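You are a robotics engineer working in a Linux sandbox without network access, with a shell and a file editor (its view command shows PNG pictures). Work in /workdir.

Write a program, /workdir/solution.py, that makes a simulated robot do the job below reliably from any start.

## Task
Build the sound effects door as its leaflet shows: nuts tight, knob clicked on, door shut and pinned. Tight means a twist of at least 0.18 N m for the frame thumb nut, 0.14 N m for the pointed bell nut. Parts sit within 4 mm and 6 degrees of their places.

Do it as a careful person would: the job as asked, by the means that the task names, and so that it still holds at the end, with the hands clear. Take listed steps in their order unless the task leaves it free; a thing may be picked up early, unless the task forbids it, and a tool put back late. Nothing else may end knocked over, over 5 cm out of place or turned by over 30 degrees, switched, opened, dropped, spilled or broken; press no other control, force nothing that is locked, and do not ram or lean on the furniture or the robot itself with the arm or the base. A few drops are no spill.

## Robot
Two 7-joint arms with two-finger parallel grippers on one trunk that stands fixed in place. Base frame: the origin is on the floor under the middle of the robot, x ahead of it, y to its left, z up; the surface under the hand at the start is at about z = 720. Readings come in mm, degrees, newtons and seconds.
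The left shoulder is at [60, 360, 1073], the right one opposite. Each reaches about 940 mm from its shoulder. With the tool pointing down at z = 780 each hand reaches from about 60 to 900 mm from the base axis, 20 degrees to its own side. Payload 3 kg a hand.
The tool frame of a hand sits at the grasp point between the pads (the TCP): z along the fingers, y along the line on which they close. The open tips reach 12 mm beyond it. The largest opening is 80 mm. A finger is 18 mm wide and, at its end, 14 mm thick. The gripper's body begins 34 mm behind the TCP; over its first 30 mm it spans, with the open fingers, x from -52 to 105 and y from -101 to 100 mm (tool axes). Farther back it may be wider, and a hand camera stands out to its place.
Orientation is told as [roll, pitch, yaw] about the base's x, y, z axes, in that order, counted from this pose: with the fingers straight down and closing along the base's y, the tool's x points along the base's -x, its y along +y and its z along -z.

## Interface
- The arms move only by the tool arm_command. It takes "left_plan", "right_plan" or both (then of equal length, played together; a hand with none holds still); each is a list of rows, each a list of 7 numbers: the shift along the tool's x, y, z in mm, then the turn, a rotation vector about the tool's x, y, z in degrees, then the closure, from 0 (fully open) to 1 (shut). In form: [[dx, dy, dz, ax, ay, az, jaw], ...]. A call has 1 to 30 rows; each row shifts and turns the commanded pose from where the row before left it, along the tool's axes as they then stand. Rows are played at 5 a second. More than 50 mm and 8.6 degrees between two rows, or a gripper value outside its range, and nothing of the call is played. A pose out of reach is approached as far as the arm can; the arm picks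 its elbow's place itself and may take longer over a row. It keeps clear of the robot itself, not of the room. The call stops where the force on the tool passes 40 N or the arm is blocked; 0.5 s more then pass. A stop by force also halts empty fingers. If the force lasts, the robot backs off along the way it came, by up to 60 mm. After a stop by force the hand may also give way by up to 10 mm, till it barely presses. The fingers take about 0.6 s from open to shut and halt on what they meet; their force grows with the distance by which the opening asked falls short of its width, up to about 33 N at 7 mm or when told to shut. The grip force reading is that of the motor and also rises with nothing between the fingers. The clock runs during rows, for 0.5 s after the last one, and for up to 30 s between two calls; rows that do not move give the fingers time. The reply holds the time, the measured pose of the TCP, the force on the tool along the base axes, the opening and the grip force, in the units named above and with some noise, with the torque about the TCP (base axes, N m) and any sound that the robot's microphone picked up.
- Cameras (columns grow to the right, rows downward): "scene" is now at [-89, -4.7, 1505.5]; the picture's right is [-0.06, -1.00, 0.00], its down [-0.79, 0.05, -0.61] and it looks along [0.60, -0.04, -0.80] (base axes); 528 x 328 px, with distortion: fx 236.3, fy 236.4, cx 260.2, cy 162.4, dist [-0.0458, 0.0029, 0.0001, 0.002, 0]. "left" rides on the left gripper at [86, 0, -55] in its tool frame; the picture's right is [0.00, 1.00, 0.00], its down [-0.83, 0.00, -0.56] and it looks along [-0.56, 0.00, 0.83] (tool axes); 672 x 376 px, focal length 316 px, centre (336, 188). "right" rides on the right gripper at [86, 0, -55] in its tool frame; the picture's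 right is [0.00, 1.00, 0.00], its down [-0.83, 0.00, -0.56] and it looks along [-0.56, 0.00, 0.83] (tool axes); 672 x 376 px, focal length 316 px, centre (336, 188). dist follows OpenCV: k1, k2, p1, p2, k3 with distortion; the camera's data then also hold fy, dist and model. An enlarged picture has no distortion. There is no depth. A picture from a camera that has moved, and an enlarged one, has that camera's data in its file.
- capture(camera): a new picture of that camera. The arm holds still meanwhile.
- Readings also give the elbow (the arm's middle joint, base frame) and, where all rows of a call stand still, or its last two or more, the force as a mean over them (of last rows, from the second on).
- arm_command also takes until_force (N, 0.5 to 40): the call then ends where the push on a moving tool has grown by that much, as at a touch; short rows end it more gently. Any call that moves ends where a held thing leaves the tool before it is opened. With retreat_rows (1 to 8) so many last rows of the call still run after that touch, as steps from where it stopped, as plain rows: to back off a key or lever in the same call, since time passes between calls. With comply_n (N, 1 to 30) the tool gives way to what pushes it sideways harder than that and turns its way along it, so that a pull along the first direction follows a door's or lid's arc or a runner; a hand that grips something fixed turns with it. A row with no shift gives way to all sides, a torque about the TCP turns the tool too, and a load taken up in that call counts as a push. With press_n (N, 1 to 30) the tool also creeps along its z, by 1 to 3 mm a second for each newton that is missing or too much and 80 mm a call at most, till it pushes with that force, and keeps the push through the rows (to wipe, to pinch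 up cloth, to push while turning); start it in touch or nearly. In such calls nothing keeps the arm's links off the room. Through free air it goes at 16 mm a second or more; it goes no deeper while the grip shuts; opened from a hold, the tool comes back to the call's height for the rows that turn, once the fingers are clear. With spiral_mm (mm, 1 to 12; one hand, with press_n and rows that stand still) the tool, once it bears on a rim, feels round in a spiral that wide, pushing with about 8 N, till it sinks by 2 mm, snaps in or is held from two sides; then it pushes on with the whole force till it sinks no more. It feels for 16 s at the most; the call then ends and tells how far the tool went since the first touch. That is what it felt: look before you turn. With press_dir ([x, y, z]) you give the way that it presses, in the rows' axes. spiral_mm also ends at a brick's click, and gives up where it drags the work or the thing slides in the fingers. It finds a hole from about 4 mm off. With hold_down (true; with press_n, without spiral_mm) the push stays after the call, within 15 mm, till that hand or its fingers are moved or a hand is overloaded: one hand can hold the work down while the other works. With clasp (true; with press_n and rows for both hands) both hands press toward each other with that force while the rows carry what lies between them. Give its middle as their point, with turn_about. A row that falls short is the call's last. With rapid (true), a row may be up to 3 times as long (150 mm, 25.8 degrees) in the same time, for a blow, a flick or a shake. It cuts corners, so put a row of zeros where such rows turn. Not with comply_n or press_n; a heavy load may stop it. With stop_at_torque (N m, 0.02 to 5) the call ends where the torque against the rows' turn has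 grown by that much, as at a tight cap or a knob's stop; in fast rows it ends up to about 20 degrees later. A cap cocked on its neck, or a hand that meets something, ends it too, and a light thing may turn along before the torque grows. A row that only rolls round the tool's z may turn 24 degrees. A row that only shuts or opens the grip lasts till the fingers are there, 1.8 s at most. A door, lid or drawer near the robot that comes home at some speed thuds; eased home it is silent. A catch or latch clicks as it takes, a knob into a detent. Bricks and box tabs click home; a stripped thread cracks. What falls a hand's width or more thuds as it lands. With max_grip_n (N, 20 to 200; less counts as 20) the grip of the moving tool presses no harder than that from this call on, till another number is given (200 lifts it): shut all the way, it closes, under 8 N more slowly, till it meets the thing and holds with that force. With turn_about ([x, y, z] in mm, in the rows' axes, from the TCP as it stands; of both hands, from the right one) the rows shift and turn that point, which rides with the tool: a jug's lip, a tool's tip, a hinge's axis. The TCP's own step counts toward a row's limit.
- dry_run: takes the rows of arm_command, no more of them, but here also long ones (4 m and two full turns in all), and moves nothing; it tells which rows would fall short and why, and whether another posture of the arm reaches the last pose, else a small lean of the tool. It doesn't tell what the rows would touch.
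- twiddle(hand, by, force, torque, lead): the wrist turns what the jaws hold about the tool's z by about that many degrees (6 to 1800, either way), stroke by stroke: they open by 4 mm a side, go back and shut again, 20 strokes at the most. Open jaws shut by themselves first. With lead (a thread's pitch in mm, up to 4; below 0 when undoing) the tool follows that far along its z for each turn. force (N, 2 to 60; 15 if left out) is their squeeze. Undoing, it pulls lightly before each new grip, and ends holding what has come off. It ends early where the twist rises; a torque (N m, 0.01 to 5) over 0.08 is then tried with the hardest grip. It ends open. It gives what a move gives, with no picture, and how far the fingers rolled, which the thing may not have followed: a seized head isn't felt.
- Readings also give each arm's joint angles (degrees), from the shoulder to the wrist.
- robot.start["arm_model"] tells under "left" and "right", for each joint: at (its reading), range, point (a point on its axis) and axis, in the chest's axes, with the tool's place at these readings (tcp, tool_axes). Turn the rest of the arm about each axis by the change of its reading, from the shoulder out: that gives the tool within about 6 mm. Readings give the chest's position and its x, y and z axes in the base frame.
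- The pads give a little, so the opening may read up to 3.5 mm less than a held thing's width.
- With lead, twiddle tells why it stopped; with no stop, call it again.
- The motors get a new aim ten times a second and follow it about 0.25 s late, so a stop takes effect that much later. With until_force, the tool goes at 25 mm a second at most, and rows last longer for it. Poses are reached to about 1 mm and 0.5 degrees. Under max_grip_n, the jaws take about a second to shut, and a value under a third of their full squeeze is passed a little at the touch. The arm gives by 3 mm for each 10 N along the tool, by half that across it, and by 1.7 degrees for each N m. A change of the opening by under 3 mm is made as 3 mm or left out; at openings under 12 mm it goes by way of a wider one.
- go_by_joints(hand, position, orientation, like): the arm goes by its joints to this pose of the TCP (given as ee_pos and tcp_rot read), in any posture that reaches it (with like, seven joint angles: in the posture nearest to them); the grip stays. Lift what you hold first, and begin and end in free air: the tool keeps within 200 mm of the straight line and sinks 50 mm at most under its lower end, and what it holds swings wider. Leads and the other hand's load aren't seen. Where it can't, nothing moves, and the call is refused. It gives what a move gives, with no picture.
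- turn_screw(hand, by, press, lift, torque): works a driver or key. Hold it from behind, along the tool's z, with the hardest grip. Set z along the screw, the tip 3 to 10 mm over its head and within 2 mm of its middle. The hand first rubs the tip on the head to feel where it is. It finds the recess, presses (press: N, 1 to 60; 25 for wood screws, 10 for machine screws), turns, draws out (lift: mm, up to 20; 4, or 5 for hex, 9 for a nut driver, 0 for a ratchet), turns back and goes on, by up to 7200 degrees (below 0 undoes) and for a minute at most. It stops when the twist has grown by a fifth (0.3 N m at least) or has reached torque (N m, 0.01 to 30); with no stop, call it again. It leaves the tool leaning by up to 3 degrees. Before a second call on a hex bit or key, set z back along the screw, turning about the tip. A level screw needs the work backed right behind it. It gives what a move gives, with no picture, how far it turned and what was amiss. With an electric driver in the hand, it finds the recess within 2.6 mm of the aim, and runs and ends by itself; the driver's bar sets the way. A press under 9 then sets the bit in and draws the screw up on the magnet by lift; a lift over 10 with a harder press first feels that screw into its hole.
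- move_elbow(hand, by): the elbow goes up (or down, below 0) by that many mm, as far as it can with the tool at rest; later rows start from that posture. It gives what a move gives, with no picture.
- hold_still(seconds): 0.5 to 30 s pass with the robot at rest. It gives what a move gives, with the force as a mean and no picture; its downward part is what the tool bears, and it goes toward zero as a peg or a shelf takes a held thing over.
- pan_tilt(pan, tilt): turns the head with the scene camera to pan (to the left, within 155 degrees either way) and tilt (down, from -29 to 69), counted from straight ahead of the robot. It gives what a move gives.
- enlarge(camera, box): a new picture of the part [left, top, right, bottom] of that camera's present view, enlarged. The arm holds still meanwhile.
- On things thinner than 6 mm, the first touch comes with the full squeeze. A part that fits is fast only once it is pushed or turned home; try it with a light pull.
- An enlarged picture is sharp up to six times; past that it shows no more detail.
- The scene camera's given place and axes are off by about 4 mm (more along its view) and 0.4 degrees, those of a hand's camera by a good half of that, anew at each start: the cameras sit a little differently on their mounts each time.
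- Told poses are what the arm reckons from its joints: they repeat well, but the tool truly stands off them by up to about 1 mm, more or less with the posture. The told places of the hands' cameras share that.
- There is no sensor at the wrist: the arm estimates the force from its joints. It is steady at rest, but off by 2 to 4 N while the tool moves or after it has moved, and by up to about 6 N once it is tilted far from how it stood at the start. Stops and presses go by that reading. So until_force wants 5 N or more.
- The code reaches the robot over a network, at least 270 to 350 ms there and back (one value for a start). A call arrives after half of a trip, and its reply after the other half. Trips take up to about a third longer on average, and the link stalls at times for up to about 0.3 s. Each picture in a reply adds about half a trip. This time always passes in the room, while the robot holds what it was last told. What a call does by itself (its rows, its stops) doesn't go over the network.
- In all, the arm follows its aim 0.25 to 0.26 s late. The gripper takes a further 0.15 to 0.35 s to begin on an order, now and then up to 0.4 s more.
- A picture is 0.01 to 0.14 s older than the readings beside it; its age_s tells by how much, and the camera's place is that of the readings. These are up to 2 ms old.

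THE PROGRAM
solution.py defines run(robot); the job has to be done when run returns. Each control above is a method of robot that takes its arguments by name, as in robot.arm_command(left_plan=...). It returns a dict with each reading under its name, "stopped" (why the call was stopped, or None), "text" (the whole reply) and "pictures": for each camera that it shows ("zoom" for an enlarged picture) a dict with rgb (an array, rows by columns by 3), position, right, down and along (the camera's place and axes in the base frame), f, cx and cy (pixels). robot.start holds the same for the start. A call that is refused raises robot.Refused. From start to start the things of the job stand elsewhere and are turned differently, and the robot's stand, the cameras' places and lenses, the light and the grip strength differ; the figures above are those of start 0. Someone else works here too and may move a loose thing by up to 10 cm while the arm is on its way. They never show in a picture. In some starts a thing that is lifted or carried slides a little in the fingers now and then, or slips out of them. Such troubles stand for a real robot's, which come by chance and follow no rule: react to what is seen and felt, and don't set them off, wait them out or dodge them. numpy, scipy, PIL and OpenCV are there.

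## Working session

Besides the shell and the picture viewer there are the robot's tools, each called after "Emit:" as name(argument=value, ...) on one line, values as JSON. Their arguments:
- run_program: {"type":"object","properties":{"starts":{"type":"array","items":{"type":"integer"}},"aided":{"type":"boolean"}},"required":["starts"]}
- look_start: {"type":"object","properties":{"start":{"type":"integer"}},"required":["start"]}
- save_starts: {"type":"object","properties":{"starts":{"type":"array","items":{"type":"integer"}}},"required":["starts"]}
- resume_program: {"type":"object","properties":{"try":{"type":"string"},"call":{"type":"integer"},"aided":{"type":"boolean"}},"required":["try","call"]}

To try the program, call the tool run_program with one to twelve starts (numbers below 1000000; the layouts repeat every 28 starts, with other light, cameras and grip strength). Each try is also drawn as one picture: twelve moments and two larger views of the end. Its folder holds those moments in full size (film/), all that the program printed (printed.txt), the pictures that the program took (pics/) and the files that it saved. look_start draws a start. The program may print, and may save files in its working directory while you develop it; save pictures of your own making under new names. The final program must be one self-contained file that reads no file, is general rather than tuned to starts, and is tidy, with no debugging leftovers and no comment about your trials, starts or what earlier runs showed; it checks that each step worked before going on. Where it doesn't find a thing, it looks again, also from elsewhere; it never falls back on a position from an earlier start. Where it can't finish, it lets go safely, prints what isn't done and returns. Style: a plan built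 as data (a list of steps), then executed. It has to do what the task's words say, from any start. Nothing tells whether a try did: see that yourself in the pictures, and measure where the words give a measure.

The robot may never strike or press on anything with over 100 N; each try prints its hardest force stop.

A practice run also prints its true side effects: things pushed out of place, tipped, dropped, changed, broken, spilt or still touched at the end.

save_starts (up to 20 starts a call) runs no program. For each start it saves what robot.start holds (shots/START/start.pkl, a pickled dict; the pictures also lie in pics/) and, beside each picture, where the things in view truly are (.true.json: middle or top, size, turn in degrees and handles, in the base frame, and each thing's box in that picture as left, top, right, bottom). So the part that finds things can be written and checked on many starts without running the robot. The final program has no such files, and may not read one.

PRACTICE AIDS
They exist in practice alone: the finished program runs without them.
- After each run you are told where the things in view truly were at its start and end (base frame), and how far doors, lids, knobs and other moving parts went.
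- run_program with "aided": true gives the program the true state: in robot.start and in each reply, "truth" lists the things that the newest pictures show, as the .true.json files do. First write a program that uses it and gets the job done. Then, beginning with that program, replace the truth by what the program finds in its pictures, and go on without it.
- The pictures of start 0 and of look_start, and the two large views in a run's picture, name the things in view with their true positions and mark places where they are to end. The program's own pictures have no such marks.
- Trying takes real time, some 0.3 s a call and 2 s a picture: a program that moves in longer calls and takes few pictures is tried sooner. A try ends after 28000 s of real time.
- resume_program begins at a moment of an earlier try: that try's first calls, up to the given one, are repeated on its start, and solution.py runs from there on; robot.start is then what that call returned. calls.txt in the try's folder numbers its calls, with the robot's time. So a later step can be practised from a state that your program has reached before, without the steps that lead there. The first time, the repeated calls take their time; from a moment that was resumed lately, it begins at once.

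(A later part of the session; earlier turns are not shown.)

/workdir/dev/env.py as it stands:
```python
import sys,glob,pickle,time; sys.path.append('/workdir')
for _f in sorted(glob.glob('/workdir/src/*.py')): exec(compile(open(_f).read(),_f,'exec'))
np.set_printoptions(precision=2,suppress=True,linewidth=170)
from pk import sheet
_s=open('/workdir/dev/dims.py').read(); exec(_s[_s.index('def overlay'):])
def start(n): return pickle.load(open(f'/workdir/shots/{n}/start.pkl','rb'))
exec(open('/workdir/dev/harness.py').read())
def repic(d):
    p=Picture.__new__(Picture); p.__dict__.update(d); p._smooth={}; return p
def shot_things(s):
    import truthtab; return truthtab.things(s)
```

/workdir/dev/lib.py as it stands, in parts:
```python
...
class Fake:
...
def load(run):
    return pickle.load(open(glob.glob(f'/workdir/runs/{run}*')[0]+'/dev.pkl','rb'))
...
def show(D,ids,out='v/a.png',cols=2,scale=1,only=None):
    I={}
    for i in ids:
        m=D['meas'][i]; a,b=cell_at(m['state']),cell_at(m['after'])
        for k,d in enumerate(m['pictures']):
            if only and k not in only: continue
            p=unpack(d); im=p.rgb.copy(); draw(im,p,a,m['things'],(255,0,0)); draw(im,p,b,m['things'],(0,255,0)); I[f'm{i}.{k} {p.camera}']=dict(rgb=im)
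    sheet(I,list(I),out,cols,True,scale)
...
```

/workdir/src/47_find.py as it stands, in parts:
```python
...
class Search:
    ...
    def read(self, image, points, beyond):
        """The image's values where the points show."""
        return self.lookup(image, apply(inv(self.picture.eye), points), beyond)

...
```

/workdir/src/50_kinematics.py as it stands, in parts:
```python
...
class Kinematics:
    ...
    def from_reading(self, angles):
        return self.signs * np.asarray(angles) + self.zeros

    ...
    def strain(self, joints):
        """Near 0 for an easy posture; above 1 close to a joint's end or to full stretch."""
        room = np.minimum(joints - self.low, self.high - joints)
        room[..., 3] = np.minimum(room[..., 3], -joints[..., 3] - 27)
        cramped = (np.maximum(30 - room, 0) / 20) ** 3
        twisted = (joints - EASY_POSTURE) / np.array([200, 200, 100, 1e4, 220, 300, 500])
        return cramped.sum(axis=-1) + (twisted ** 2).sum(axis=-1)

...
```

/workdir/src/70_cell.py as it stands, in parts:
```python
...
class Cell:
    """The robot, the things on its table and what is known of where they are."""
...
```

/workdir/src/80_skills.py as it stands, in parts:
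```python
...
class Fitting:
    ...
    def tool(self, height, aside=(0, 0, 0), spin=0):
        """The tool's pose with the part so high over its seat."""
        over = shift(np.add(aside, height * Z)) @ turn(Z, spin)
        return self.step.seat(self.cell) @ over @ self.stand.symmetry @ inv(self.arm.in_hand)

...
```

View /workdir/v/a.png

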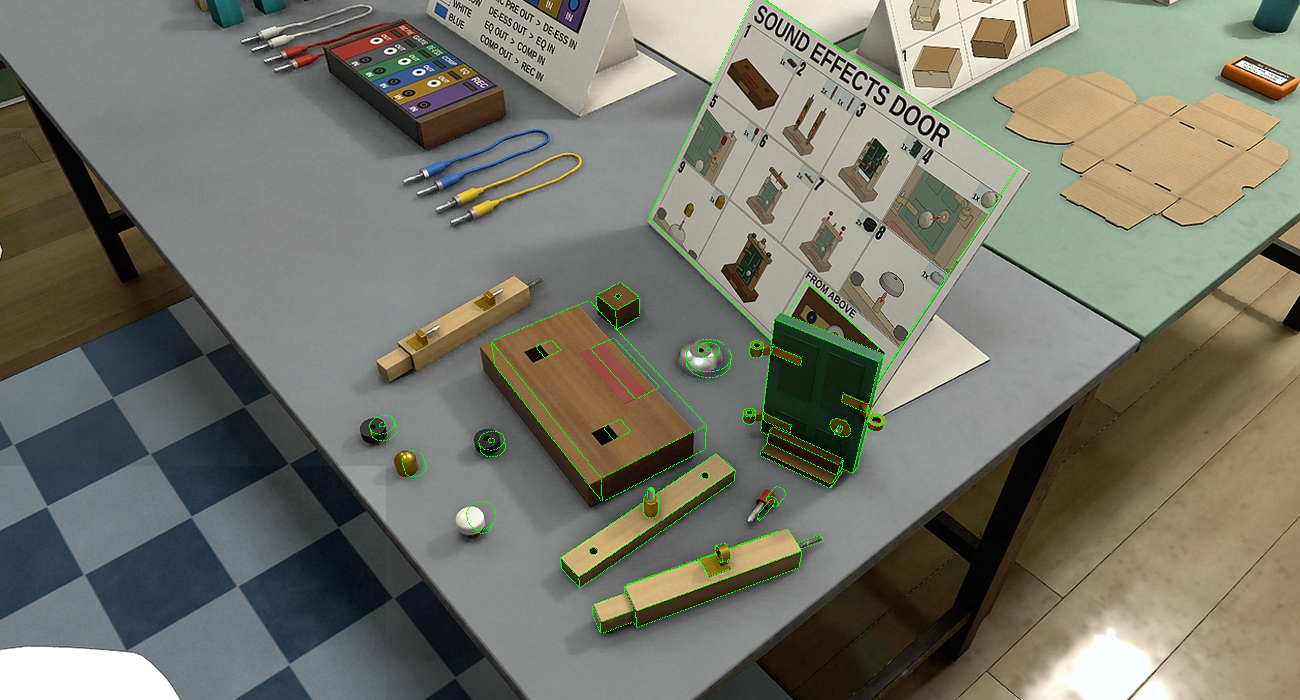

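```bash
cd /workdir && python3 - <<'E'
exec(open('/workdir/dev/lib.py').read())
c=Cell(Fake()); A={a.side:a for a in c.arms}
for d in sorted(glob.glob('runs/0[23][0679]*/dev.pkl')):
    if int(d[5:8])<26: continue
    L=pickle.load(open(d,'rb'))['log']; prev=None; R={}
    for n,call,kw,r in L:
        if call=='go_by_joints':
            a=A[kw['hand']]; j0=a.from_reading(R[a.side+'_joint angles']); j1=a.from_reading(kw['like'])
            T=a.tool(np.linspace(j0,j1,20)); dev=np.linalg.norm(T[:,:3,3]-T[0,:3,3],axis=1).max()
            print(d[5:16],n,a.side[0],j0.round(),(j1-j0).round(),'strain %.1f %.1f'%(a.strain(j0),a.strain(j1)),'bulge %.0f'%dev,'z %.0f'%T[0,2,3],'dt %.1f'%(r['clock']-R['clock']),'STOP' if r['stopped'] else '')
        R.update(r)
E
grep -c "REFUSED go_by" runs/02[6-9]*/log.txt runs/030*/log.txt | grep -v ":0"
```

```text
026_start0/ 100 l [  36.   58.  -69. -110. -138.  151.  200.] [-47. -32.  56.  -6.  -7. -25. -34.] strain 2.3 0.8 bulge 89 z 987 dt 2.7 
026_start0/ 213 l [  19.   45.  -50. -122.  -65.  162.   81.] [-32. -13.  35.   2. -21. -19.   7.] strain 0.4 0.2 bulge 28 z 823 dt 2.0 
026_start0/ 215 r [  40.   12.  -22. -144.  112.  134.  -93.] [-27.  -1.  27.   1.  -1.   5.  -2.] strain 0.4 0.3 bulge 3 z 877 dt 1.9 
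026_start0/ 334 r [  25.   41.   30. -126. -139.   65.  -28.] [ 33.  -5. -32.   2.  16.  14.  10.] strain 0.6 0.5 bulge 16 z 947 dt 2.0 
026_start0/ 349 r [  17.  -58.  -38. -152.  -32.   99.   -0.] [-39.  12.  31.  -2.  26.  10. -26.] strain 0.3 0.2 bulge 17 z 1098 dt 2.2 
026_start1/ 36 l [   5.   14.  -36. -141.   -5.  132.   23.] [-28.  -2.  27.  -0.  -8.  -0.   6.] strain 0.1 0.0 bulge 5 z 843 dt 1.8 
026_start1/ 58 l [ -9.  64.  19. -74.  50. 177. 103.] [ -7.   2.   7.  -4. -28.   4.  21.] strain 0.3 0.3 bulge 4 z 799 dt 1.7 
026_start1/ 97 l [-18.  70.  36. -68.  74. 183.  65.] [ -6.   3.   8.  -5. -26.   5.  19.] strain 0.4 0.5 bulge 5 z 789 dt 1.6 
026_start1/ 105 l [  -3.  -51.   28. -153.   22.  105.   10.] [ 25.   6. -21.  -0. -17.   4.  16.] strain 0.3 0.2 bulge 6 z 1099 dt 1.7 
026_start1/ 118 l [ -7.  64.  16. -73.  55. 176. 101.] [ -9.   2.  10.  -5. -33.   6.  23.] strain 0.3 0.3 bulge 7 z 797 dt 1.7 
026_start1/ 139 l [ -36.   21.   22. -140.  -21.  158.  166.] [ 28.  -2. -24.  -1.  23.   1. -17.] strain 0.2 0.1 bulge 5 z 808 dt 1.9 
026_start1/ 160 l [ -13.  -56.   36. -152.   29.  101.    3.] [ 35.  10. -29.  -1. -24.   8.  23.] strain 0.3 0.2 bulge 15 z 1096 dt 2.1 
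026_start1/ 206 l [  2.  60. -13. -72.  46. 145. 112.] [-15.  -1.  21.  -2. -27.   6.  12.] strain 0.2 0.2 bulge 10 z 806 dt 1.8 
026_start1/ 217 l [ -10.   35.   23. -117.  -52.  130.  -39.] [ 27.  -2. -28.  -2.  18.   9. -10.] strain 0.1 0.1 bulge 11 z 793 dt 1.8 
026_start1/ 235 l [  14.   -7.  -54. -146.  -48.  150.   84.] [-46.   3.  46.  -1.   7.   4.  -5.] strain 0.4 0.1 bulge 5 z 954 dt 2.4 
026_start1/ 249 r [  91.   19.  -50. -140.   95.  144.   46.] [-62.  -6.  63.   0.  -8.  15.  -1.] strain 0.7 0.2 bulge 26 z 860 dt 2.8 
026_start1/ 264 r [  10.   33.   42. -128. -134.  133.   82.] [ 28.  -7. -29.   2.   2.  10.  11.] strain 0.6 0.5 bulge 11 z 843 dt 1.8 
026_start1/ 274 r [   4.   32.   33. -114.  -50.  170.  -50.] [ 26.  -6. -24.  -4.  45.   7. -34.] strain 0.2 0.1 bulge 11 z 936 dt 2.1 
026_start2/ 57 l [  0.  68. -32. -58.  36. 141. 128.] [-16.  -5.  28.  -2. -37.   4.  15.] strain 0.3 0.2 bulge 17 z 851 dt 2.1 
026_start2/ 131 r [  48.   34.  -13. -105.   17.  171.  -88.] [-15.  -1.  14.  -0. -31.  -0.  23.] strain 0.2 0.1 bulge 3 z 936 dt 1.8 
026_start2/ 198 l [-124.  -79.   97. -139.  -10.  213.   89.] [ 112.   91. -102.    9. -124.  -76.   64.] strain 5.0 0.5 bulge 294 z 990 dt 4.7 
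026_start2/ 232 r [  54.   76.   32.  -46. -117.   95. -148.] [ 20.  -3. -48.  -0.  44.  17.   1.] strain 0.9 0.7 bulge 35 z 909 dt 2.5 
026_start2/ 245 r [ 89.  50. -29. -93. -70. 115.  38.] [-21.  -4.  27.   1. -16. -14.   2.] strain 0.5 0.3 bulge 14 z 906 dt 2.0 
026_start2/ 262 r [  15.  -58.  -37. -153.  -31.  100.   -1.] [-38.  13.  30.  -1.  26.   9. -25.] strain 0.3 0.2 bulge 15 z 1098 dt 2.1 
026_start2/ 397 r [  50.   53.   28.  -97. -127.   61.  -43.] [ 26.  -4. -33.   2.  22.  17.   7.] strain 0.6 0.5 bulge 17 z 966 dt 2.0 
026_start2/ 533 r [  42.   55.   30.  -86. -129.   78.  -94.] [ 28.  -4. -39.   2.  25.  18.   7.] strain 0.6 0.5 bulge 25 z 978 dt 2.2 
026_start2/ 552 r [  17.  -57.  -38. -152.  -32.  100.   -1.] [-40.  12.  31.  -2.  26.   9. -25.] strain 0.3 0.2 bulge 18 z 1098 dt 2.1 
026_start4/ 104 l [  62.   70.  -80. -112. -108.  164.  184.] [-57. -46.  72.  -7. -21. -46. -29.] strain 1.3 0.5 bulge 156 z 988 dt 3.2 
026_start4/ 258 l [  24.   18.  -41. -132. -138.  150.  -14.] [-37.  -5.  37.  -2.   1.  -7. -10.] strain 0.6 0.4 bulge 10 z 930 dt 2.2 
026_start4/ 269 r [  43.   27.  -17. -102.   67.  121.   14.] [-27.  -0.  31.  -1. -13.   9.   5.] strain 0.2 0.1 bulge 11 z 986 dt 2.0 
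026_start4/ 295 r [  48.   64.   25.  -79. -131.   67.  -49.] [ 27.  -2. -38.   3.  31.  18.   7.] strain 0.6 0.5 bulge 25 z 946 dt 2.3 
026_start5/ 104 l [  20.   31.  -46. -130.  -59.  123.   10.] [-33.  -8.  35.   1. -13. -14.   6.] strain 0.3 0.1 bulge 17 z 891 dt 2.0 
026_start5/ 121 r [  41.   34.  -22. -124.   13.  161.   41.] [-22.  -3.  19.   0. -31.  -0.  22.] strain 0.1 0.1 bulge 6 z 792 dt 1.8 
026_start5/ 184 l [  40.   29.  -47. -124. -119.  127.  163.] [-39.  -9.  41.  -2.  -8. -14.  -8.] strain 0.7 0.4 bulge 23 z 987 dt 2.2 
026_start5/ 300 r [ 33.  58. -10. -74.  69. 109.  57.] [-19.   1.  28.  -2. -23.  12.   7.] strain 0.2 0.2 bulge 15 z 820 dt 1.8 
026_start5/ 360 r [  20.  -59.  -40. -151.  -34.   97.    2.] [-43.  14.  33.  -3.  28.  12. -28.] strain 0.3 0.2 bulge 19 z 1101 dt 2.2 
026_start5/ 363 l [   1.   21.  -33. -142.   30.  158.  -15.] [-28.  -4.  25.  -1. -23.   3.  17.] strain 0.1 0.0 bulge 6 z 811 dt 1.8 
026_start5/ 373 r [  48.   48.   33. -110. -125.   56.  -38.] [ 29.  -6. -32.   2.  19.  17.   7.] strain 0.6 0.5 bulge 16 z 966 dt 2.0 
026_start5/ 386 r [ 150.  -62. -106.  -79.  -16.  110.  -80.] [-142.   98.  116.    2.   55.   -7.  -28.] strain 2.3 0.1 bulge 500 z 1046 dt 5.5 
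026_start5/ 482 r [  48.   54.   27.  -94. -126.   61.  -44.] [ 26.  -4. -33.   2.  22.  17.   6.] strain 0.6 0.5 bulge 17 z 970 dt 2.0 
026_start6/ 90 l [  35.   38.  -66. -144.  -59.  168.  126.] [-55. -21.  54.   3. -28. -27.  13.] strain 0.6 0.3 bulge 58 z 830 dt 2.8 
026_start6/ 332 r [  55.   66.   18.  -63. -102.   58.   -9.] [ 17.  -1. -29.  -0.  24.  13.  -0.] strain 0.5 0.4 bulge 10 z 958 dt 1.9 
026_start6/ 345 r [  42.   27.  -40.  -96.   63.  101. -117.] [-39.  -5.  47.  -1. -18.  12.   7.] strain 0.4 0.1 bulge 21 z 1046 dt 2.5 
026_start7/ 39 r [  8.  54.  30. -75. -36. 116. -45.] [ 19.  -4. -28.  -1.  25.   5. -11.] strain 0.2 0.1 bulge 13 z 848 dt 1.8 
026_start7/ 71 l [ -61.   18.   20. -149.  -22.  165.  -50.] [ 34.  -1. -27.  -1.  32.   2. -23.] strain 0.2 0.1 bulge 6 z 791 dt 2.2 
026_start7/ 106 l [-38.  64.  26. -66. -16. 133. -47.] [ 16.  -4. -25.  -1.  30.   1. -13.] strain 0.2 0.1 bulge 12 z 809 dt 1.8 
026_start7/ 133 l [  46.   52.  -65. -150.    4.  177.   79.] [-66. -36.  54.   9. -90. -36.  60.] strain 0.6 0.3 bulge 125 z 829 dt 3.9 
026_start7/ 249 r [  63.   21.  -33. -133.  114.  131.  -86.] [-42.  -3.  43.   1.  -4.  11.  -5.] strain 0.5 0.3 bulge 15 z 878 dt 2.3 
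026_start7/ 321 r [  20.  -60.  -40. -152.  -34.   97.    2.] [-43.  15.  33.  -2.  29.  12. -28.] strain 0.4 0.2 bulge 19 z 1099 dt 2.3 
026_start7/ 324 l [  -1.   31.  -38. -129.   38.  149.  -24.] [-32.  -7.  29.  -2. -30.   6.  20.] strain 0.2 0.1 bulge 12 z 808 dt 1.9 
026_start7/ 334 r [  44.   47.   41. -107. -107.   51.    7.] [ 30.  -9. -36.   1.  19.  19.   2.] strain 0.6 0.4 bulge 17 z 979 dt 2.1 
026_start7/ 346 r [  42.   20.  -35. -104.   60.  108. -116.] [-37.  -3.  42.  -1. -12.   8.   6.] strain 0.3 0.1 bulge 12 z 1045 dt 2.3 
026_start7/ 459 l [  -4.  -51.   29. -153.   23.  105.    9.] [ 27.   6. -22.  -1. -18.   4.  16.] strain 0.3 0.2 bulge 9 z 1097 dt 1.8 
026_start7/ 471 r [ 16.  38.  33. -73. -20. 106.  -2.] [ 18.  -4. -26.  -1.  16.   2.  -7.] strain 0.2 0.1 bulge 9 z 1039 dt 1.8 
026_start8/ 176 r [-25.  41. -19. -81.  82. 140.  85.] [-19.  -1.  27.  -1. -17.  10.   4.] strain 0.3 0.2 bulge 12 z 1013 dt 1.9 
026_start8/ 181 r [ -17.   12.   34. -150.    5.  120.   52.] [ 30.  -2. -28.   0.   6.  -1.  -5.] strain 0.2 0.0 bulge 3 z 828 dt 1.9 
026_start8/ 187 r [ -5.  62. -17. -56. -64. 175. -70.] [  9.   2. -15.  -5.  30.   6. -17.] strain 0.3 0.3 bulge 6 z 970 dt 1.7 
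026_start8/ 332 r [-11.  62.  -7. -54. -74. 171. -68.] [ 14.   3. -25.  -6.  42.  10. -21.] strain 0.3 0.3 bulge 16 z 970 dt 2.1 
026_start8/ 414 r [ -9.  62. -11. -54. -69. 173. -70.] [ 12.   2. -21.  -6.  36.   9. -19.] strain 0.3 0.3 bulge 12 z 969 dt 1.9 
026_start8/ 417 r [ 19.  72. -40. -67. -29. 153. -63.] [-11.  -6.  18.   2. -26.  -7.  10.] strain 0.3 0.2 bulge 10 z 815 dt 1.7 
027_start10 183 r [ -16.   28.   40. -145.  120.  112.   32.] [ 28.  -6. -26.  -1.   5. -11.   5.] strain 0.5 0.4 bulge 10 z 891 dt 1.8 
027_start10 289 r [  -6.   67.   40.  -61.  -21.  104. -124.] [ 19.  -8. -34.  -1.  32.   2. -13.] strain 0.4 0.2 bulge 19 z 823 dt 1.9 
027_start10 295 r [ 39.  52. -23. -81.  33. 118.  35.] [-22.  -3.  29.  -1. -26.   5.  13.] strain 0.2 0.1 bulge 15 z 810 dt 1.8 
027_start10 398 l [  24.   34.  -50. -142. -101.  130.  135.] [-38. -12.  37.  -1.  -8. -18.  -5.] strain 0.6 0.4 bulge 22 z 857 dt 2.0 
027_start10 403 r [  56.   -6.  -16. -142.    3.  150. -140.] [-25.   0.  25.   0.   5.  -0.  -4.] strain 0.2 0.1 bulge 1 z 994 dt 1.8 
027_start10 488 r [  57.   11.  -46. -149.   87.  102.  -93.] [-50.  -3.  50.  -0.  -4.   8.   0.] strain 0.5 0.2 bulge 7 z 914 dt 2.5 
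027_start10 520 l [ -15.  -58.   36. -152.   30.   99.    1.] [ 38.  12. -30.  -2. -25.  10.  25.] strain 0.3 0.2 bulge 14 z 1100 dt 2.1 
027_start10 594 l [ 38.  56. -43. -92.   7. 118. 119.] [-30. -10.  37.   1. -34.  -4.  20.] strain 0.4 0.2 bulge 28 z 806 dt 2.0 
027_start10 606 r [  15.   24.  -23. -143.   83.   89.  -69.] [-25.  -2.  25.  -0.  -5.   9.   1.] strain 0.3 0.2 bulge 4 z 868 dt 1.8 
027_start10 640 l [  -4.  -51.   28. -152.   22.  104.    9.] [ 27.   6. -21.  -2. -17.   5.  17.] strain 0.2 0.2 bulge 6 z 1102 dt 1.7 
027_start10 670 r [ -46.  -52.  131. -132.  -68.  109.  -65.] [ 119.   88. -121.    1.  -25.  -38.    5.] strain 2.0 0.4 bulge 286 z 892 dt 4.4 
027_start10 682 r [  41.   -0.  -31. -144.   78.  122.  -22.] [-33.  -0.  33.  -0.   1.  -0.  -0.] strain 0.3 0.1 bulge 1 z 962 dt 2.1 
027_start10 709 l [-22.  42.  18. -73. -60.  82. 182.] [ 19.  -1. -28.  -1.  16.   9.  -5.] strain 0.3 0.2 bulge 10 z 1016 dt 1.9 
027_start10 848 r [ -1.  50.  23. -80. -40. 146. -90.] [ 19.  -3. -24.  -2.  28.   5. -14.] strain 0.2 0.1 bulge 13 z 893 dt 1.7 
027_start10 861 l [  4.  67. -38. -62.  10. 130. 170.] [-15.  -6.  26.   1. -30.  -2.  13.] strain 0.4 0.3 bulge 14 z 844 dt 1.8 
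027_start11 3 r [   3.  -51.  -28. -153.  -22.  105.  -10.] [-25.   6.  21.  -1.  17.   4. -16.] strain 0.3 0.2 bulge 6 z 1100 dt 1.7 
027_start11 28 r [ 12.  48.  36. -87. -44. 147. -92.] [ 24.  -7. -30.  -2.  36.   7. -20.] strain 0.3 0.1 bulge 20 z 919 dt 1.9 
027_start3/ 102 l [  60.   43.  -68. -127. -117.  140.  174.] [-58. -25.  63.  -4. -12. -27. -17.] strain 1.0 0.5 bulge 79 z 986 dt 2.9 
027_start3/ 105 r [ 42.  48.  32. -98. -97.  92.  34.] [ 25.  -6. -31.  -0.  16.  16.  -0.] strain 0.4 0.3 bulge 16 z 865 dt 1.9 
027_start3/ 136 r [  10.   22.   54. -133.  -84.  120.   71.] [ 41.  -9. -43.  -1.   9.  13.  -2.] strain 0.5 0.2 bulge 18 z 893 dt 2.2 
027_start3/ 156 l [  50.  -47.  -16. -154.  -12.  108.   42.] [-27.   1.  23.  -0.  17.   1. -16.] strain 0.3 0.2 bulge 6 z 1100 dt 1.8 
027_start3/ 209 r [  21.   22.   21. -124.  -66.  170.   65.] [ 28.  -2. -28.  -4.  25.   8. -18.] strain 0.2 0.1 bulge 10 z 915 dt 1.7 
027_start3/ 220 r [   2.   75.   45.  -60.    8.  110. -101.] [ 15.  -8. -29.   1.  30.  -6. -11.] strain 0.4 0.2 bulge 17 z 819 dt 1.9 
027_start3/ 295 l [  29.    9.  -48. -143. -138.  144.  -16.] [-44.  -3.  44.  -1.  -0.  -4.  -5.] strain 0.7 0.4 bulge 7 z 930 dt 2.2 
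027_start3/ 329 l [-26.  29.  22. -87. -25.  98. -40.] [ 20.  -2. -26.  -1.  11.   3.  -7.] strain 0.1 0.0 bulge 7 z 1017 dt 1.7 
027_start3/ 344 r [-16.  43.  55. -88.  13. 117. -28.] [ 31. -12. -43.   2.  29.  -9. -15.] strain 0.4 0.1 bulge 32 z 1042 dt 2.1 
027_start3/ 368 r [ 41.  46.  38. -90. -98.  74.  34.] [ 27.  -7. -36.  -0.  19.  16.  -1.] strain 0.5 0.3 bulge 17 z 987 dt 2.0 
027_start3/ 403 r [  40.   46.   38.  -89. -106.   76.  -53.] [ 28.  -7. -38.  -0.  20.  17.   1.] strain 0.5 0.3 bulge 21 z 1018 dt 2.1 
027_start3/ 480 r [  51.   56.   24.  -92. -124.   61.  -43.] [ 25.  -3. -31.   2.  23.  16.   6.] strain 0.6 0.5 bulge 17 z 949 dt 1.9 
027_start3/ 493 r [138. -64. -97. -98. -25. 123. -67.] [-129.   88.  107.    2.   70.   -8.  -40.] strain 1.6 0.1 bulge 405 z 1047 dt 4.7 
027_start3/ 521 r [  41.   52.   30.  -96. -135.   83.  -88.] [ 29.  -4. -36.   2.  21.  16.   9.] strain 0.6 0.5 bulge 22 z 956 dt 2.1 
027_start3/ 536 r [  15.  -57.  -37. -152.  -31.  100.   -1.] [-38.  12.  30.  -2.  25.   9. -25.] strain 0.3 0.2 bulge 15 z 1100 dt 2.1 
027_start3/ 558 r [ 16.  31.  33. -88. -18. 114.  12.] [ 20.  -3. -25.   0.  14.   1.  -8.] strain 0.2 0.1 bulge 7 z 1015 dt 1.7 
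027_start3/ 622 l [ -8.  66. -28. -52.  45. 131.  88.] [-15.  -4.  30.  -3. -32.   6.  11.] strain 0.3 0.2 bulge 17 z 891 dt 1.8 
027_start3/ 629 l [-29.  40.  23. -70. -28. 101. -64.] [ 19.  -2. -28.  -1.  17.   3.  -8.] strain 0.2 0.1 bulge 10 z 1023 dt 1.8 
027_start3/ 649 l [  12.   23.  -37. -141. -101.  121.  118.] [-26.  -4.  26.  -0.  -5.  -9.  -2.] strain 0.4 0.3 bulge 7 z 889 dt 1.7 
027_start3/ 667 r [ 61.  48. -34. -57.  24.  99.  -8.] [-22.  -4.  39.  -1. -29.   2.  11.] strain 0.3 0.1 bulge 19 z 1039 dt 2.9 
027_start3/ 701 r [  33.   34.  -16.  -85.   70.  108. -169.] [-22.   0.  30.  -1. -15.   9.   4.] strain 0.3 0.2 bulge 13 z 1040 dt 1.9 
027_start9/ 112 l [-10.  48. -26. -61.  31.  80. 110.] [-15.  -3.  25.  -2. -15.   5.   7.] strain 0.2 0.1 bulge 7 z 984 dt 1.7 
029_start14 114 r [   7.  -53.  -31. -153.  -25.  103.   -7.] [-30.   8.  24.  -1.  20.   6. -19.] strain 0.3 0.2 bulge 9 z 1098 dt 2.0 
029_start14 197 r [   5.  -53.  -30. -153.  -24.  103.   -8.] [-28.   8.  23.  -1.  19.   6. -18.] strain 0.3 0.2 bulge 7 z 1099 dt 1.8 
029_start14 200 l [  10.   16.  -46. -154.   36.  161.  -28.] [-41.  -6.  35.  -2. -30.   4.  22.] strain 0.4 0.3 bulge 8 z 812 dt 2.3 
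029_start14 304 r [ -21.   39.   55. -124.   79.  161.  -82.] [ 37. -14. -42.   0.  16. -21.  -2.] strain 0.5 0.3 bulge 33 z 876 dt 2.3 
029_start14 368 r [  13.  -55.  -35. -152.  -28.  101.   -3.] [-35.  10.  28.  -2.  23.   8. -23.] strain 0.3 0.2 bulge 13 z 1099 dt 2.1 
029_start14 407 r [   8.  -53.  -31. -153.  -26.  103.   -6.] [-30.   8.  24.  -1.  20.   6. -20.] strain 0.3 0.2 bulge 9 z 1100 dt 1.9 
029_start14 552 l [  12.   16.  -36. -106.   11.  118.   -2.] [-29.  -3.  31.  -0. -10.   1.   6.] strain 0.1 0.0 bulge 8 z 1041 dt 2.1 
029_start18 88 l [  48.   29.  -58. -131. -147.  130.  184.] [-50. -13.  51.  -2.  -5. -11. -17.] strain 1.3 1.4 bulge 38 z 988 dt 2.5 
029_start18 91 r [  22.   37.   37. -119. -110.  120.   81.] [ 30.  -6. -33.   1.   9.  15.   4.] strain 0.5 0.3 bulge 16 z 844 dt 2.1 
029_start18 101 r [  3.  53.  36. -89.  -1. 150. -65.] [ 16.  -6. -20.   1.  27.  -3. -16.] strain 0.2 0.1 bulge 9 z 863 dt 1.7 
029_start18 123 l [  44.   48.  -69. -149.  -26.  175.  102.] [-63. -31.  58.   7. -61. -34.  38.] strain 0.7 0.3 bulge 104 z 831 dt 4.1 
029_start18 220 r [  29.   67.   -8.  -56.   62.  100. -146.] [-14.   0.  25.  -2. -23.   9.   5.] strain 0.3 0.3 bulge 11 z 827 dt 1.8 
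029_start18 279 r [  12.  -55.  -35. -152.  -28.  101.   -4.] [-35.  10.  28.  -2.  23.   8. -22.] strain 0.3 0.2 bulge 12 z 1100 dt 2.0 
029_start18 291 r [  38.   43.   44. -108. -118.   64.  -46.] [ 34.  -9. -40.   1.  19.  18.   5.] strain 0.6 0.4 bulge 22 z 1019 dt 2.2 
029_start18 304 r [ 144.  -58. -106.  -87.  -13.  117.  -79.] [-138.   89.  116.    3.   54.   -9.  -29.] strain 1.9 0.1 bulge 442 z 1045 dt 5.2 
029_start18 395 l [ 15.  22. -34. -98. -12. 110. 110.] [-25.  -3.  29.   0. -10.  -2.   7.] strain 0.2 0.1 bulge 7 z 1040 dt 1.8 
029_start19 69 l [  30.   43.  -55. -133.   10.  137.  118.] [-46. -18.  42.   1. -42.  -5.  30.] strain 0.4 0.2 bulge 40 z 801 dt 2.4 
029_start19 195 r [  19.   26.   15. -120.  -54.  174.   49.] [ 22.  -2. -20.  -5.  36.   6. -28.] strain 0.1 0.1 bulge 7 z 900 dt 1.9 
029_start19 205 r [  2.  60.  37. -74.  -3. 137. -72.] [ 16.  -6. -23.   1.  28.  -2. -14.] strain 0.2 0.1 bulge 12 z 864 dt 1.7 
029_start19 232 l [  43.  -38.  -20. -145.  -13.  108.   31.] [-29.   2.  25.  -0.  16.   1. -14.] strain 0.1 0.0 bulge 6 z 1122 dt 2.0 
029_start19 258 l [ -17.   33.  -33. -121.  101.  116.  104.] [-28.  -4.  30.   0.  -8.  13.  -2.] strain 0.4 0.3 bulge 13 z 859 dt 1.9 
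029_start20 22 r [   2.  -50.  -28. -153.  -22.  105.  -10.] [-25.   5.  21.  -1.  16.   4. -16.] strain 0.2 0.2 bulge 6 z 1100 dt 1.7 
029_start20 99 r [   6.  -53.  -30. -153.  -24.  103.   -7.] [-29.   8.  23.  -1.  19.   6. -19.] strain 0.3 0.2 bulge 6 z 1103 dt 1.8 
029_start20 103 l [ -16.   42.  -38. -111.   38.  139.  -33.] [-27.  -8.  28.  -2. -29.   7.  18.] strain 0.2 0.1 bulge 16 z 812 dt 1.9 
029_start20 111 l [  43.   46.  -71. -148.  -23.  174.   95.] [-65. -32.  60.   7. -62. -32.  39.] strain 0.7 0.3 bulge 106 z 855 dt 3.1 
029_start20 126 l [ -27.   46.  -39. -103.   97.  103.  110.] [-31.  -8.  38.  -0. -19.  19.   1.] strain 0.5 0.3 bulge 24 z 856 dt 2.1 
029_start20 197 l [  13.   40.  -43. -121. -106.  159.  111.] [-29.  -9.  32.  -2.  -6. -16.  -7.] strain 0.5 0.3 bulge 18 z 823 dt 2.0 
029_start20 199 r [  48.   14.  -28. -141.  111.  132.  -90.] [-35.  -1.  35.   1.  -2.   7.  -3.] strain 0.4 0.3 bulge 6 z 880 dt 2.0 
029_start20 237 r [  22.   44.   31. -106.  -76.  146.   96.] [ 33.  -5. -37.  -3.  31.  17. -15.] strain 0.4 0.2 bulge 29 z 807 dt 2.1 
029_start20 430 l [   8.   20.  -38. -135.  -68.  130.  109.] [-26.  -4.  26.   1.  -7.  -7.   3.] strain 0.3 0.2 bulge 6 z 889 dt 1.7 
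029_start22 187 l [ -9.  70. -10. -55.  49. 161.  92.] [-11.  -1.  18.  -3. -31.   6.  14.] strain 0.2 0.2 bulge 9 z 841 dt 1.8 
029_start22 192 l [-44.  72.  35. -63. -50. 161. -62.] [ 19.  -7. -28.  -4.  56.   7. -31.] strain 0.4 0.2 bulge 20 z 827 dt 2.3 
029_start22 273 r [ -43.   48.   76. -144.   37.  169. -150.] [ 65. -35. -65.   6.  49. -36. -27.] strain 0.8 0.3 bulge 116 z 890 dt 3.1 
029_start22 371 l [ 18.  60. -31. -78.  15. 143.  52.] [-18.  -5.  23.  -0. -32.  -0.  17.] strain 0.2 0.1 bulge 13 z 808 dt 1.9 
029_start22 416 l [  -3.    8.  -36. -140.  -17.  147.   56.] [-25.  -2.  25.  -0.  -6.  -1.   4.] strain 0.2 0.1 bulge 3 z 898 dt 1.7 
029_start22 420 r [  39.    7.  -21. -141.   72.  117. -131.] [-27.  -1.  27.  -0.  -2.   3.   1.] strain 0.3 0.2 bulge 1 z 925 dt 1.8 
029_start22 578 r [ -20.   17.   57. -141.   70.  153.  -34.] [ 45.  -7. -46.   1.  10. -10.  -4.] strain 0.5 0.2 bulge 17 z 892 dt 2.3 
029_start22 622 r [  53.   58.   31.  -97. -114.   58.  -81.] [ 26.  -6. -31.   1.  22.  18.   4.] strain 0.6 0.5 bulge 15 z 889 dt 2.0 
029_start22 646 r [  24.  -62.  -42. -151.  -36.   95.    5.] [-46.  17.  35.  -3.  31.  14. -31.] strain 0.4 0.2 bulge 23 z 1100 dt 2.4 
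029_start22 657 l [ -53.   20.   28. -103.  -11.  120.  -73.] [ 31.  -2. -34.  -0.  13.   1.  -8.] strain 0.2 0.1 bulge 9 z 1015 dt 2.0 
029_start22 660 r [  40.   50.   29. -106. -129.   61.  -38.] [ 29.  -5. -33.   2.  21.  17.   8.] strain 0.6 0.4 bulge 18 z 948 dt 1.9 
029_start22 673 r [  18.   38.   -8. -110.  115.   85.   77.] [-22.   1.  25.   1. -10.  11.  -3.] strain 0.4 0.3 bulge 10 z 960 dt 1.8 
029_start22 735 l [  7.  26. -30. -94.  14. 116. -79.] [-22.  -3.  26.  -0. -13.   1.   7.] strain 0.1 0.0 bulge 7 z 1015 dt 1.8 
029_start23 107 l [  37.   27.  -73. -148.  -80.  176.  135.] [-63. -19.  64.   1. -14. -22.   2.] strain 0.8 0.3 bulge 48 z 856 dt 3.0 
029_start23 143 r [  14.  -57.  -36. -152.  -30.  100.   -2.] [-37.  12.  29.  -2.  25.   9. -24.] strain 0.3 0.2 bulge 13 z 1101 dt 2.0 
029_start23 153 l [  47.   54.  -66. -148.   20.  175.   63.] [ -69.  -40.   55.    8. -105.  -33.   71.] strain 0.6 0.3 bulge 138 z 854 dt 4.1 
029_start23 167 l [  -2.   41.  -54. -118.   83.  102.  -78.] [-44. -15.  50.  -2. -21.  23.   6.] strain 0.5 0.2 bulge 38 z 856 dt 2.4 
029_start23 238 r [  39.   23.  -14. -127.  100.  131.  -84.] [-24.  -0.  25.   0.  -5.   8.  -1.] strain 0.3 0.3 bulge 5 z 875 dt 1.7 
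029_start23 312 r [  -1.   47.   32.  -91.  -22.  127. -113.] [ 21.  -5. -26.  -1.  24.   3. -13.] strain 0.2 0.1 bulge 13 z 841 dt 1.7 
029_start23 333 l [  19.    0.  -42. -153. -104.  126.  -96.] [-36.  -0.  36.  -0.  -0.  -0.   0.] strain 0.6 0.4 bulge 1 z 926 dt 2.1 
029_start23 348 r [  38.   49.   41. -126. -128.   58.  -73.] [ 36. -10. -35.   2.  20.  20.   9.] strain 0.7 0.5 bulge 20 z 891 dt 2.1 
029_start23 385 r [  37.   46.   29. -115. -133.   63.  -33.] [ 29.  -5. -31.   2.  18.  15.   9.] strain 0.6 0.5 bulge 15 z 948 dt 1.9 
029_start23 398 r [ 126.  -48. -100. -111.   -7.  135.  -73.] [-120.   64.  107.    4.   57.  -15.  -34.] strain 1.5 0.1 bulge 267 z 1046 dt 4.4 
029_start24 113 l [ -25.   39.   28. -115.  -26.  160.  -11.] [ 24.  -4. -22.  -1.  36.   2. -25.] strain 0.2 0.1 bulge 11 z 814 dt 2.0 
029_start24 140 l [  42.   19.  -41. -135. -124.  119.  162.] [-37.  -5.  37.  -1.  -4.  -9.  -5.] strain 0.6 0.4 bulge 11 z 986 dt 2.2 
029_start24 143 r [  25.   30.   26. -113.  -70.  157.   79.] [ 26.  -3. -28.  -3.  20.  10. -12.] strain 0.2 0.2 bulge 13 z 904 dt 1.9 
029_start24 152 r [  5.  56.  41. -87. -12. 152. -51.] [ 19.  -8. -23.   1.  36.  -2. -21.] strain 0.3 0.1 bulge 14 z 865 dt 2.0 
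029_start24 175 r [   8.   18.   51. -138.  -94.  132.   67.] [ 39.  -6. -40.   0.   5.  10.   1.] strain 0.5 0.3 bulge 12 z 891 dt 2.2 
029_start24 236 l [-24.  48. -26. -94.  43. 146. -44.] [-19.  -4.  22.  -3. -27.   7.  15.] strain 0.2 0.1 bulge 13 z 817 dt 1.7 
029_start24 259 r [  -1.   77.   54.  -70.    1.  126. -102.] [ 20. -14. -35.   2.  42.  -8. -18.] strain 0.5 0.2 bulge 31 z 822 dt 2.1 
029_start24 321 r [  20.  -61.  -40. -152.  -35.   97.    3.] [-43.  16.  33.  -2.  29.  12. -28.] strain 0.4 0.2 bulge 21 z 1097 dt 2.3 
029_start24 358 r [  16.  -58.  -37. -152.  -31.  100.   -1.] [-38.  13.  30.  -1.  26.   9. -25.] strain 0.3 0.2 bulge 16 z 1098 dt 2.1 
029_start24 443 r [  12.   20.   49. -111.  -74.  134.   95.] [ 36.  -6. -41.  -1.  12.  10.  -4.] strain 0.4 0.2 bulge 16 z 1049 dt 2.2 
029_start25 40 l [-17.  48.  18. -85. -49. 134. -42.] [ 21.  -2. -27.  -2.  26.   9. -12.] strain 0.2 0.1 bulge 13 z 848 dt 1.8 
029_start25 67 l [ -43.   38.    2. -114.   58.  176.  111.] [-16.   0.  12.  -6. -44.   6.  34.] strain 0.2 0.3 bulge 7 z 791 dt 2.0 
029_start25 79 l [ -36.   38.   37. -116.  -36.  142.   69.] [ 37.  -7. -37.  -1.  36.   6. -23.] strain 0.3 0.0 bulge 23 z 816 dt 2.1 
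029_start25 117 r [  23.   29.   19. -115.  -65.  165.   68.] [ 25.  -2. -26.  -4.  27.   9. -18.] strain 0.2 0.1 bulge 10 z 901 dt 1.8 
029_start25 128 r [  -2.   78.   56.  -60.  -13.  136. -140.] [ 19. -13. -38.   1.  49.  -4. -20.] strain 0.6 0.3 bulge 33 z 853 dt 2.2 
029_start25 233 l [  27.   31.  -38. -130.  -78.  149.   92.] [-28.  -6.  29.   0. -10. -12.   2.] strain 0.3 0.2 bulge 12 z 825 dt 1.8 
029_start25 302 r [  36.  -52.  -44. -143.  -33.   98.   11.] [-51.  16.  39.  -3.  30.  11. -28.] strain 0.3 0.0 bulge 27 z 1120 dt 2.5 
029_start25 352 r [  53.   50.   29.  -94. -107.   59.    1.] [ 23.  -4. -30.   1.  17.  15.   2.] strain 0.5 0.4 bulge 12 z 979 dt 1.9 
029_start25 364 r [ 140.  -59. -102.  -94.  -18.  126.  -69.] [-133.   85.  112.    2.   63.   -9.  -36.] strain 1.7 0.1 bulge 414 z 1047 dt 4.8 
030_start1/ 31 r [   7.  -51.  -31. -152.  -24.  103.   -8.] [-29.   6.  24.  -2.  19.   6. -18.] strain 0.2 0.2 bulge 8 z 1102 dt 1.8 
030_start1/ 118 l [ -24.   10.   28. -134.  -46.  101.  127.] [ 28.  -1. -29.  -0.   3.   3.  -3.] strain 0.2 0.1 bulge 3 z 932 dt 1.8 
030_start12 89 r [  45.   28.  -30. -130.  116.  111.  -38.] [-38.  -3.  40.   1.  -8.  14.  -5.] strain 0.4 0.3 bulge 15 z 878 dt 2.2 
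030_start12 114 r [  -2.   43.   47. -118. -120.  119.   75.] [ 41. -11. -45.   3.  12.  21.  10.] strain 0.6 0.3 bulge 35 z 846 dt 2.4 
030_start12 124 r [ -6.  40.  34. -91. -15. 137. -33.] [ 22.  -5. -27.  -0.  24.   1. -14.] strain 0.2 0.1 bulge 12 z 946 dt 1.7 
030_start12 228 l [  21.   52.  -42. -112. -132.  142.  -15.] [-26. -11.  27.  -3.  -6. -13. -15.] strain 0.6 0.5 bulge 20 z 821 dt 1.7 
030_start12 297 r [  25.  -44.  -36. -144.  -25.  104.    3.] [-39.   9.  32.  -2.  22.   6. -20.] strain 0.2 0.0 bulge 16 z 1118 dt 2.1 
030_start15 22 l [  -4.  -51.   29. -153.   22.  104.    9.] [ 26.   6. -22.  -1. -17.   5.  17.] strain 0.3 0.2 bulge 7 z 1100 dt 1.7 
030_start15 64 l [  19.   37.  -41. -108. -138.  136.  173.] [-24.  -8.  27.  -2.  -5.  -9. -11.] strain 0.7 0.6 bulge 14 z 986 dt 1.9 
030_start17 68 l [ -58.   39.   14. -114.  -18.  165.   -1.] [ 19.  -1. -16.   0.  33.   0. -24.] strain 0.2 0.1 bulge 4 z 792 dt 1.9 
030_start17 88 l [ 27.  50. -27. -93.  10. 137.  91.] [-19.  -4.  22.  -0. -25.   0.  15.] strain 0.2 0.1 bulge 11 z 792 dt 2.4 
030_start17 164 r [  13.  -55.  -35. -152.  -28.  101.   -3.] [-35.  10.  28.  -2.  23.   8. -23.] strain 0.3 0.2 bulge 12 z 1102 dt 2.1 
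030_start17 174 l [  45.   48.  -69. -150.  -21.  176.   98.] [-65. -32.  58.   8. -65. -35.  41.] strain 0.7 0.3 bulge 109 z 833 dt 3.6 
030_start17 189 l [-36.  50. -37. -98.  94.  85. 114.] [-28.  -7.  35.  -0. -19.  18.   1.] strain 0.5 0.3 bulge 19 z 864 dt 2.2 
030_start17 200 l [ -26.   29.   18. -120.  -79.  111.   30.] [ 25.  -1. -27.  -1.   9.  10.  -2.] strain 0.2 0.1 bulge 7 z 857 dt 1.9 
030_start17 263 r [   8.   22.   36. -133. -128.  137.   86.] [ 25.  -4. -26.   1.   1.   7.   6.] strain 0.5 0.4 bulge 5 z 875 dt 1.7 
030_start17 299 l [  50.  -47.  -16. -154.  -12.  108.   42.] [-28.   2.  23.  -0.  18.   1. -17.] strain 0.3 0.2 bulge 6 z 1100 dt 1.9 
030_start17 311 r [ -43.   61.   82. -150.   43.  201.   21.] [ 71. -52. -72.   8.  68. -54. -34.] strain 1.6 0.3 bulge 182 z 888 dt 3.6 
030_start17 329 r [  42.   46.   36. -126. -124.   61.  -71.] [ 31.  -8. -31.   2.  17.  18.   7.] strain 0.6 0.5 bulge 14 z 891 dt 2.0 
030_start17 365 r [  42.   45.   24. -113. -128.   66.  -32.] [ 24.  -3. -26.   2.  14.  13.   6.] strain 0.5 0.5 bulge 10 z 946 dt 1.9 
030_start17 378 r [  24.   43.  -18. -103.  116.   78.   82.] [-30.  -0.  35.   1. -17.  17.  -4.] strain 0.4 0.3 bulge 19 z 961 dt 2.1 
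030_start17 407 r [  40.   54.   42.  -80. -114.   85. -143.] [ 31.  -8. -47.   1.  29.  21.   3.] strain 0.7 0.4 bulge 35 z 1005 dt 2.4 
030_start17 422 r [  22.  -61.  -41. -151.  -35.   96.    4.] [-44.  16.  34.  -3.  30.  13. -29.] strain 0.4 0.2 bulge 21 z 1100 dt 2.3 
030_start17 480 r [  57.   71.   16.  -57. -113.   57.  -60.] [ 16.   0. -31.   1.  28.  13.   1.] strain 0.6 0.5 bulge 13 z 974 dt 2.0 
030_start17 499 r [  21.  -60.  -40. -151.  -34.   97.    2.] [-43.  15.  33.  -3.  29.  12. -28.] strain 0.3 0.2 bulge 20 z 1101 dt 2.3 
030_start19 95 r [ 31.  47. -22. -96.  44. 135.  72.] [-26.  -3.  30.  -3. -30.   9.  17.] strain 0.2 0.1 bulge 17 z 791 dt 1.9 
030_start19 161 r [  16.   44.   44. -113. -107.  111.   78.] [ 37. -10. -42.   1.  16.  21.   3.] strain 0.5 0.3 bulge 30 z 846 dt 2.2 
030_start19 171 r [  0.  65.  42. -67.  -9. 130. -75.] [ 18.  -8. -29.   1.  33.  -2. -15.] strain 0.3 0.2 bulge 17 z 865 dt 1.9 
030_start19 194 l [  33.   32.  -67. -144.  -61.  165.  123.] [-55. -18.  56.   3. -24. -23.  11.] strain 0.7 0.3 bulge 50 z 854 dt 2.7 
030_start19 279 l [  61.   91.  -66. -141.    0.  209.   69.] [ -67.  -64.   58.    7. -133.  -81.   67.] strain 4.4 0.5 bulge 286 z 820 dt 1.8 STOP
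030_start19 285 l [  56.  -42.  -30. -144.  -20.  106.   38.] [-41.   6.  35.  -1.  23.   4. -21.] strain 0.2 0.0 bulge 14 z 1121 dt 2.2 
030_start21 18 l [ -6.  44. -27. -79.  37. 100. 100.] [-19.  -4.  26.  -2. -17.   6.   8.] strain 0.2 0.1 bulge 10 z 919 dt 1.8 
030_start22 70 r [ -27.   49.   33. -101.   -8.  144.  -87.] [ 23.  -7. -25.   0.  31.  -2. -19.] strain 0.2 0.1 bulge 14 z 791 dt 1.8 
030_start22 112 l [ -62.   44.   16. -105.  -18.  160.   -6.] [ 20.  -2. -19.  -0.  34.  -0. -23.] strain 0.2 0.1 bulge 7 z 791 dt 1.8 
030_start22 130 l [  52.   45.  -67. -124. -144.  140.  195.] [-55. -26.  58.  -5.  -6. -19. -29.] strain 1.8 1.1 bulge 78 z 987 dt 2.7 
030_start22 133 r [  15.   41.   46. -119. -108.  110.   81.] [ 38. -11. -42.   1.  14.  20.   4.] strain 0.5 0.3 bulge 28 z 844 dt 2.2 
030_start22 234 r [  63.   22.  -31. -132.  121.  136.  -86.] [-40.  -3.  41.   2.  -3.  11.  -7.] strain 0.5 0.4 bulge 13 z 878 dt 2.2 
030_start22 311 l [  -2.   32.  -36. -126.   36.  147.  -29.] [-30.  -6.  28.  -2. -28.   6.  19.] strain 0.2 0.1 bulge 13 z 810 dt 1.9 
030_start22 321 r [  46.   44.   34. -108. -105.   57.    7.] [ 25.  -6. -30.   1.  14.  15.   2.] strain 0.5 0.4 bulge 11 z 980 dt 1.9 
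030_start22 334 r [ 163.  -61. -109.  -55.  -26.   90.  -85.] [-152.  105.  117.    1.   50.   -1.  -19.] strain 5.0 0.1 bulge 582 z 1093 dt 6.5 
030_start26 136 r [  13.  -55.  -36. -152.  -29.  101.   -3.] [-36.  10.  29.  -1.  24.   8. -23.] strain 0.3 0.2 bulge 14 z 1097 dt 2.0 
030_start26 140 l [ -24.   31.  -29. -129.   59.  165.  -51.] [-30.  -5.  26.  -5. -40.   9.  29.] strain 0.2 0.1 bulge 12 z 811 dt 2.0 
030_start26 162 l [ -17.   42.  -46. -117.  111.  111.  110.] [-37. -10.  42.   1. -14.  20.  -5.] strain 0.6 0.3 bulge 30 z 861 dt 2.2 
030_start26 195 l [ -26.   37.  -44. -127.  104.   68.  -12.] [-34.  -9.  36.   0. -13.  18.  -2.] strain 0.5 0.3 bulge 15 z 929 dt 2.1 
030_start26 306 r [  16.  -57.  -37. -152.  -31.   99.   -0.] [-39.  12.  30.  -2.  26.  10. -25.] strain 0.3 0.2 bulge 15 z 1101 dt 2.2 
runs/029_start19/log.txt:1
runs/030_start1/log.txt:1
```

```bash
cd /workdir && python3 - <<'E'
exec(open('/workdir/dev/lib.py').read())
D=load('030_start12'); show(D,[35,36],cols=3,scale=.8)
import shutil; shutil.copy('v/a.png','v/b.png')
D=load('030_start15'); show(D,[8],cols=1,scale=1)
E
```

```text
(no output)
```

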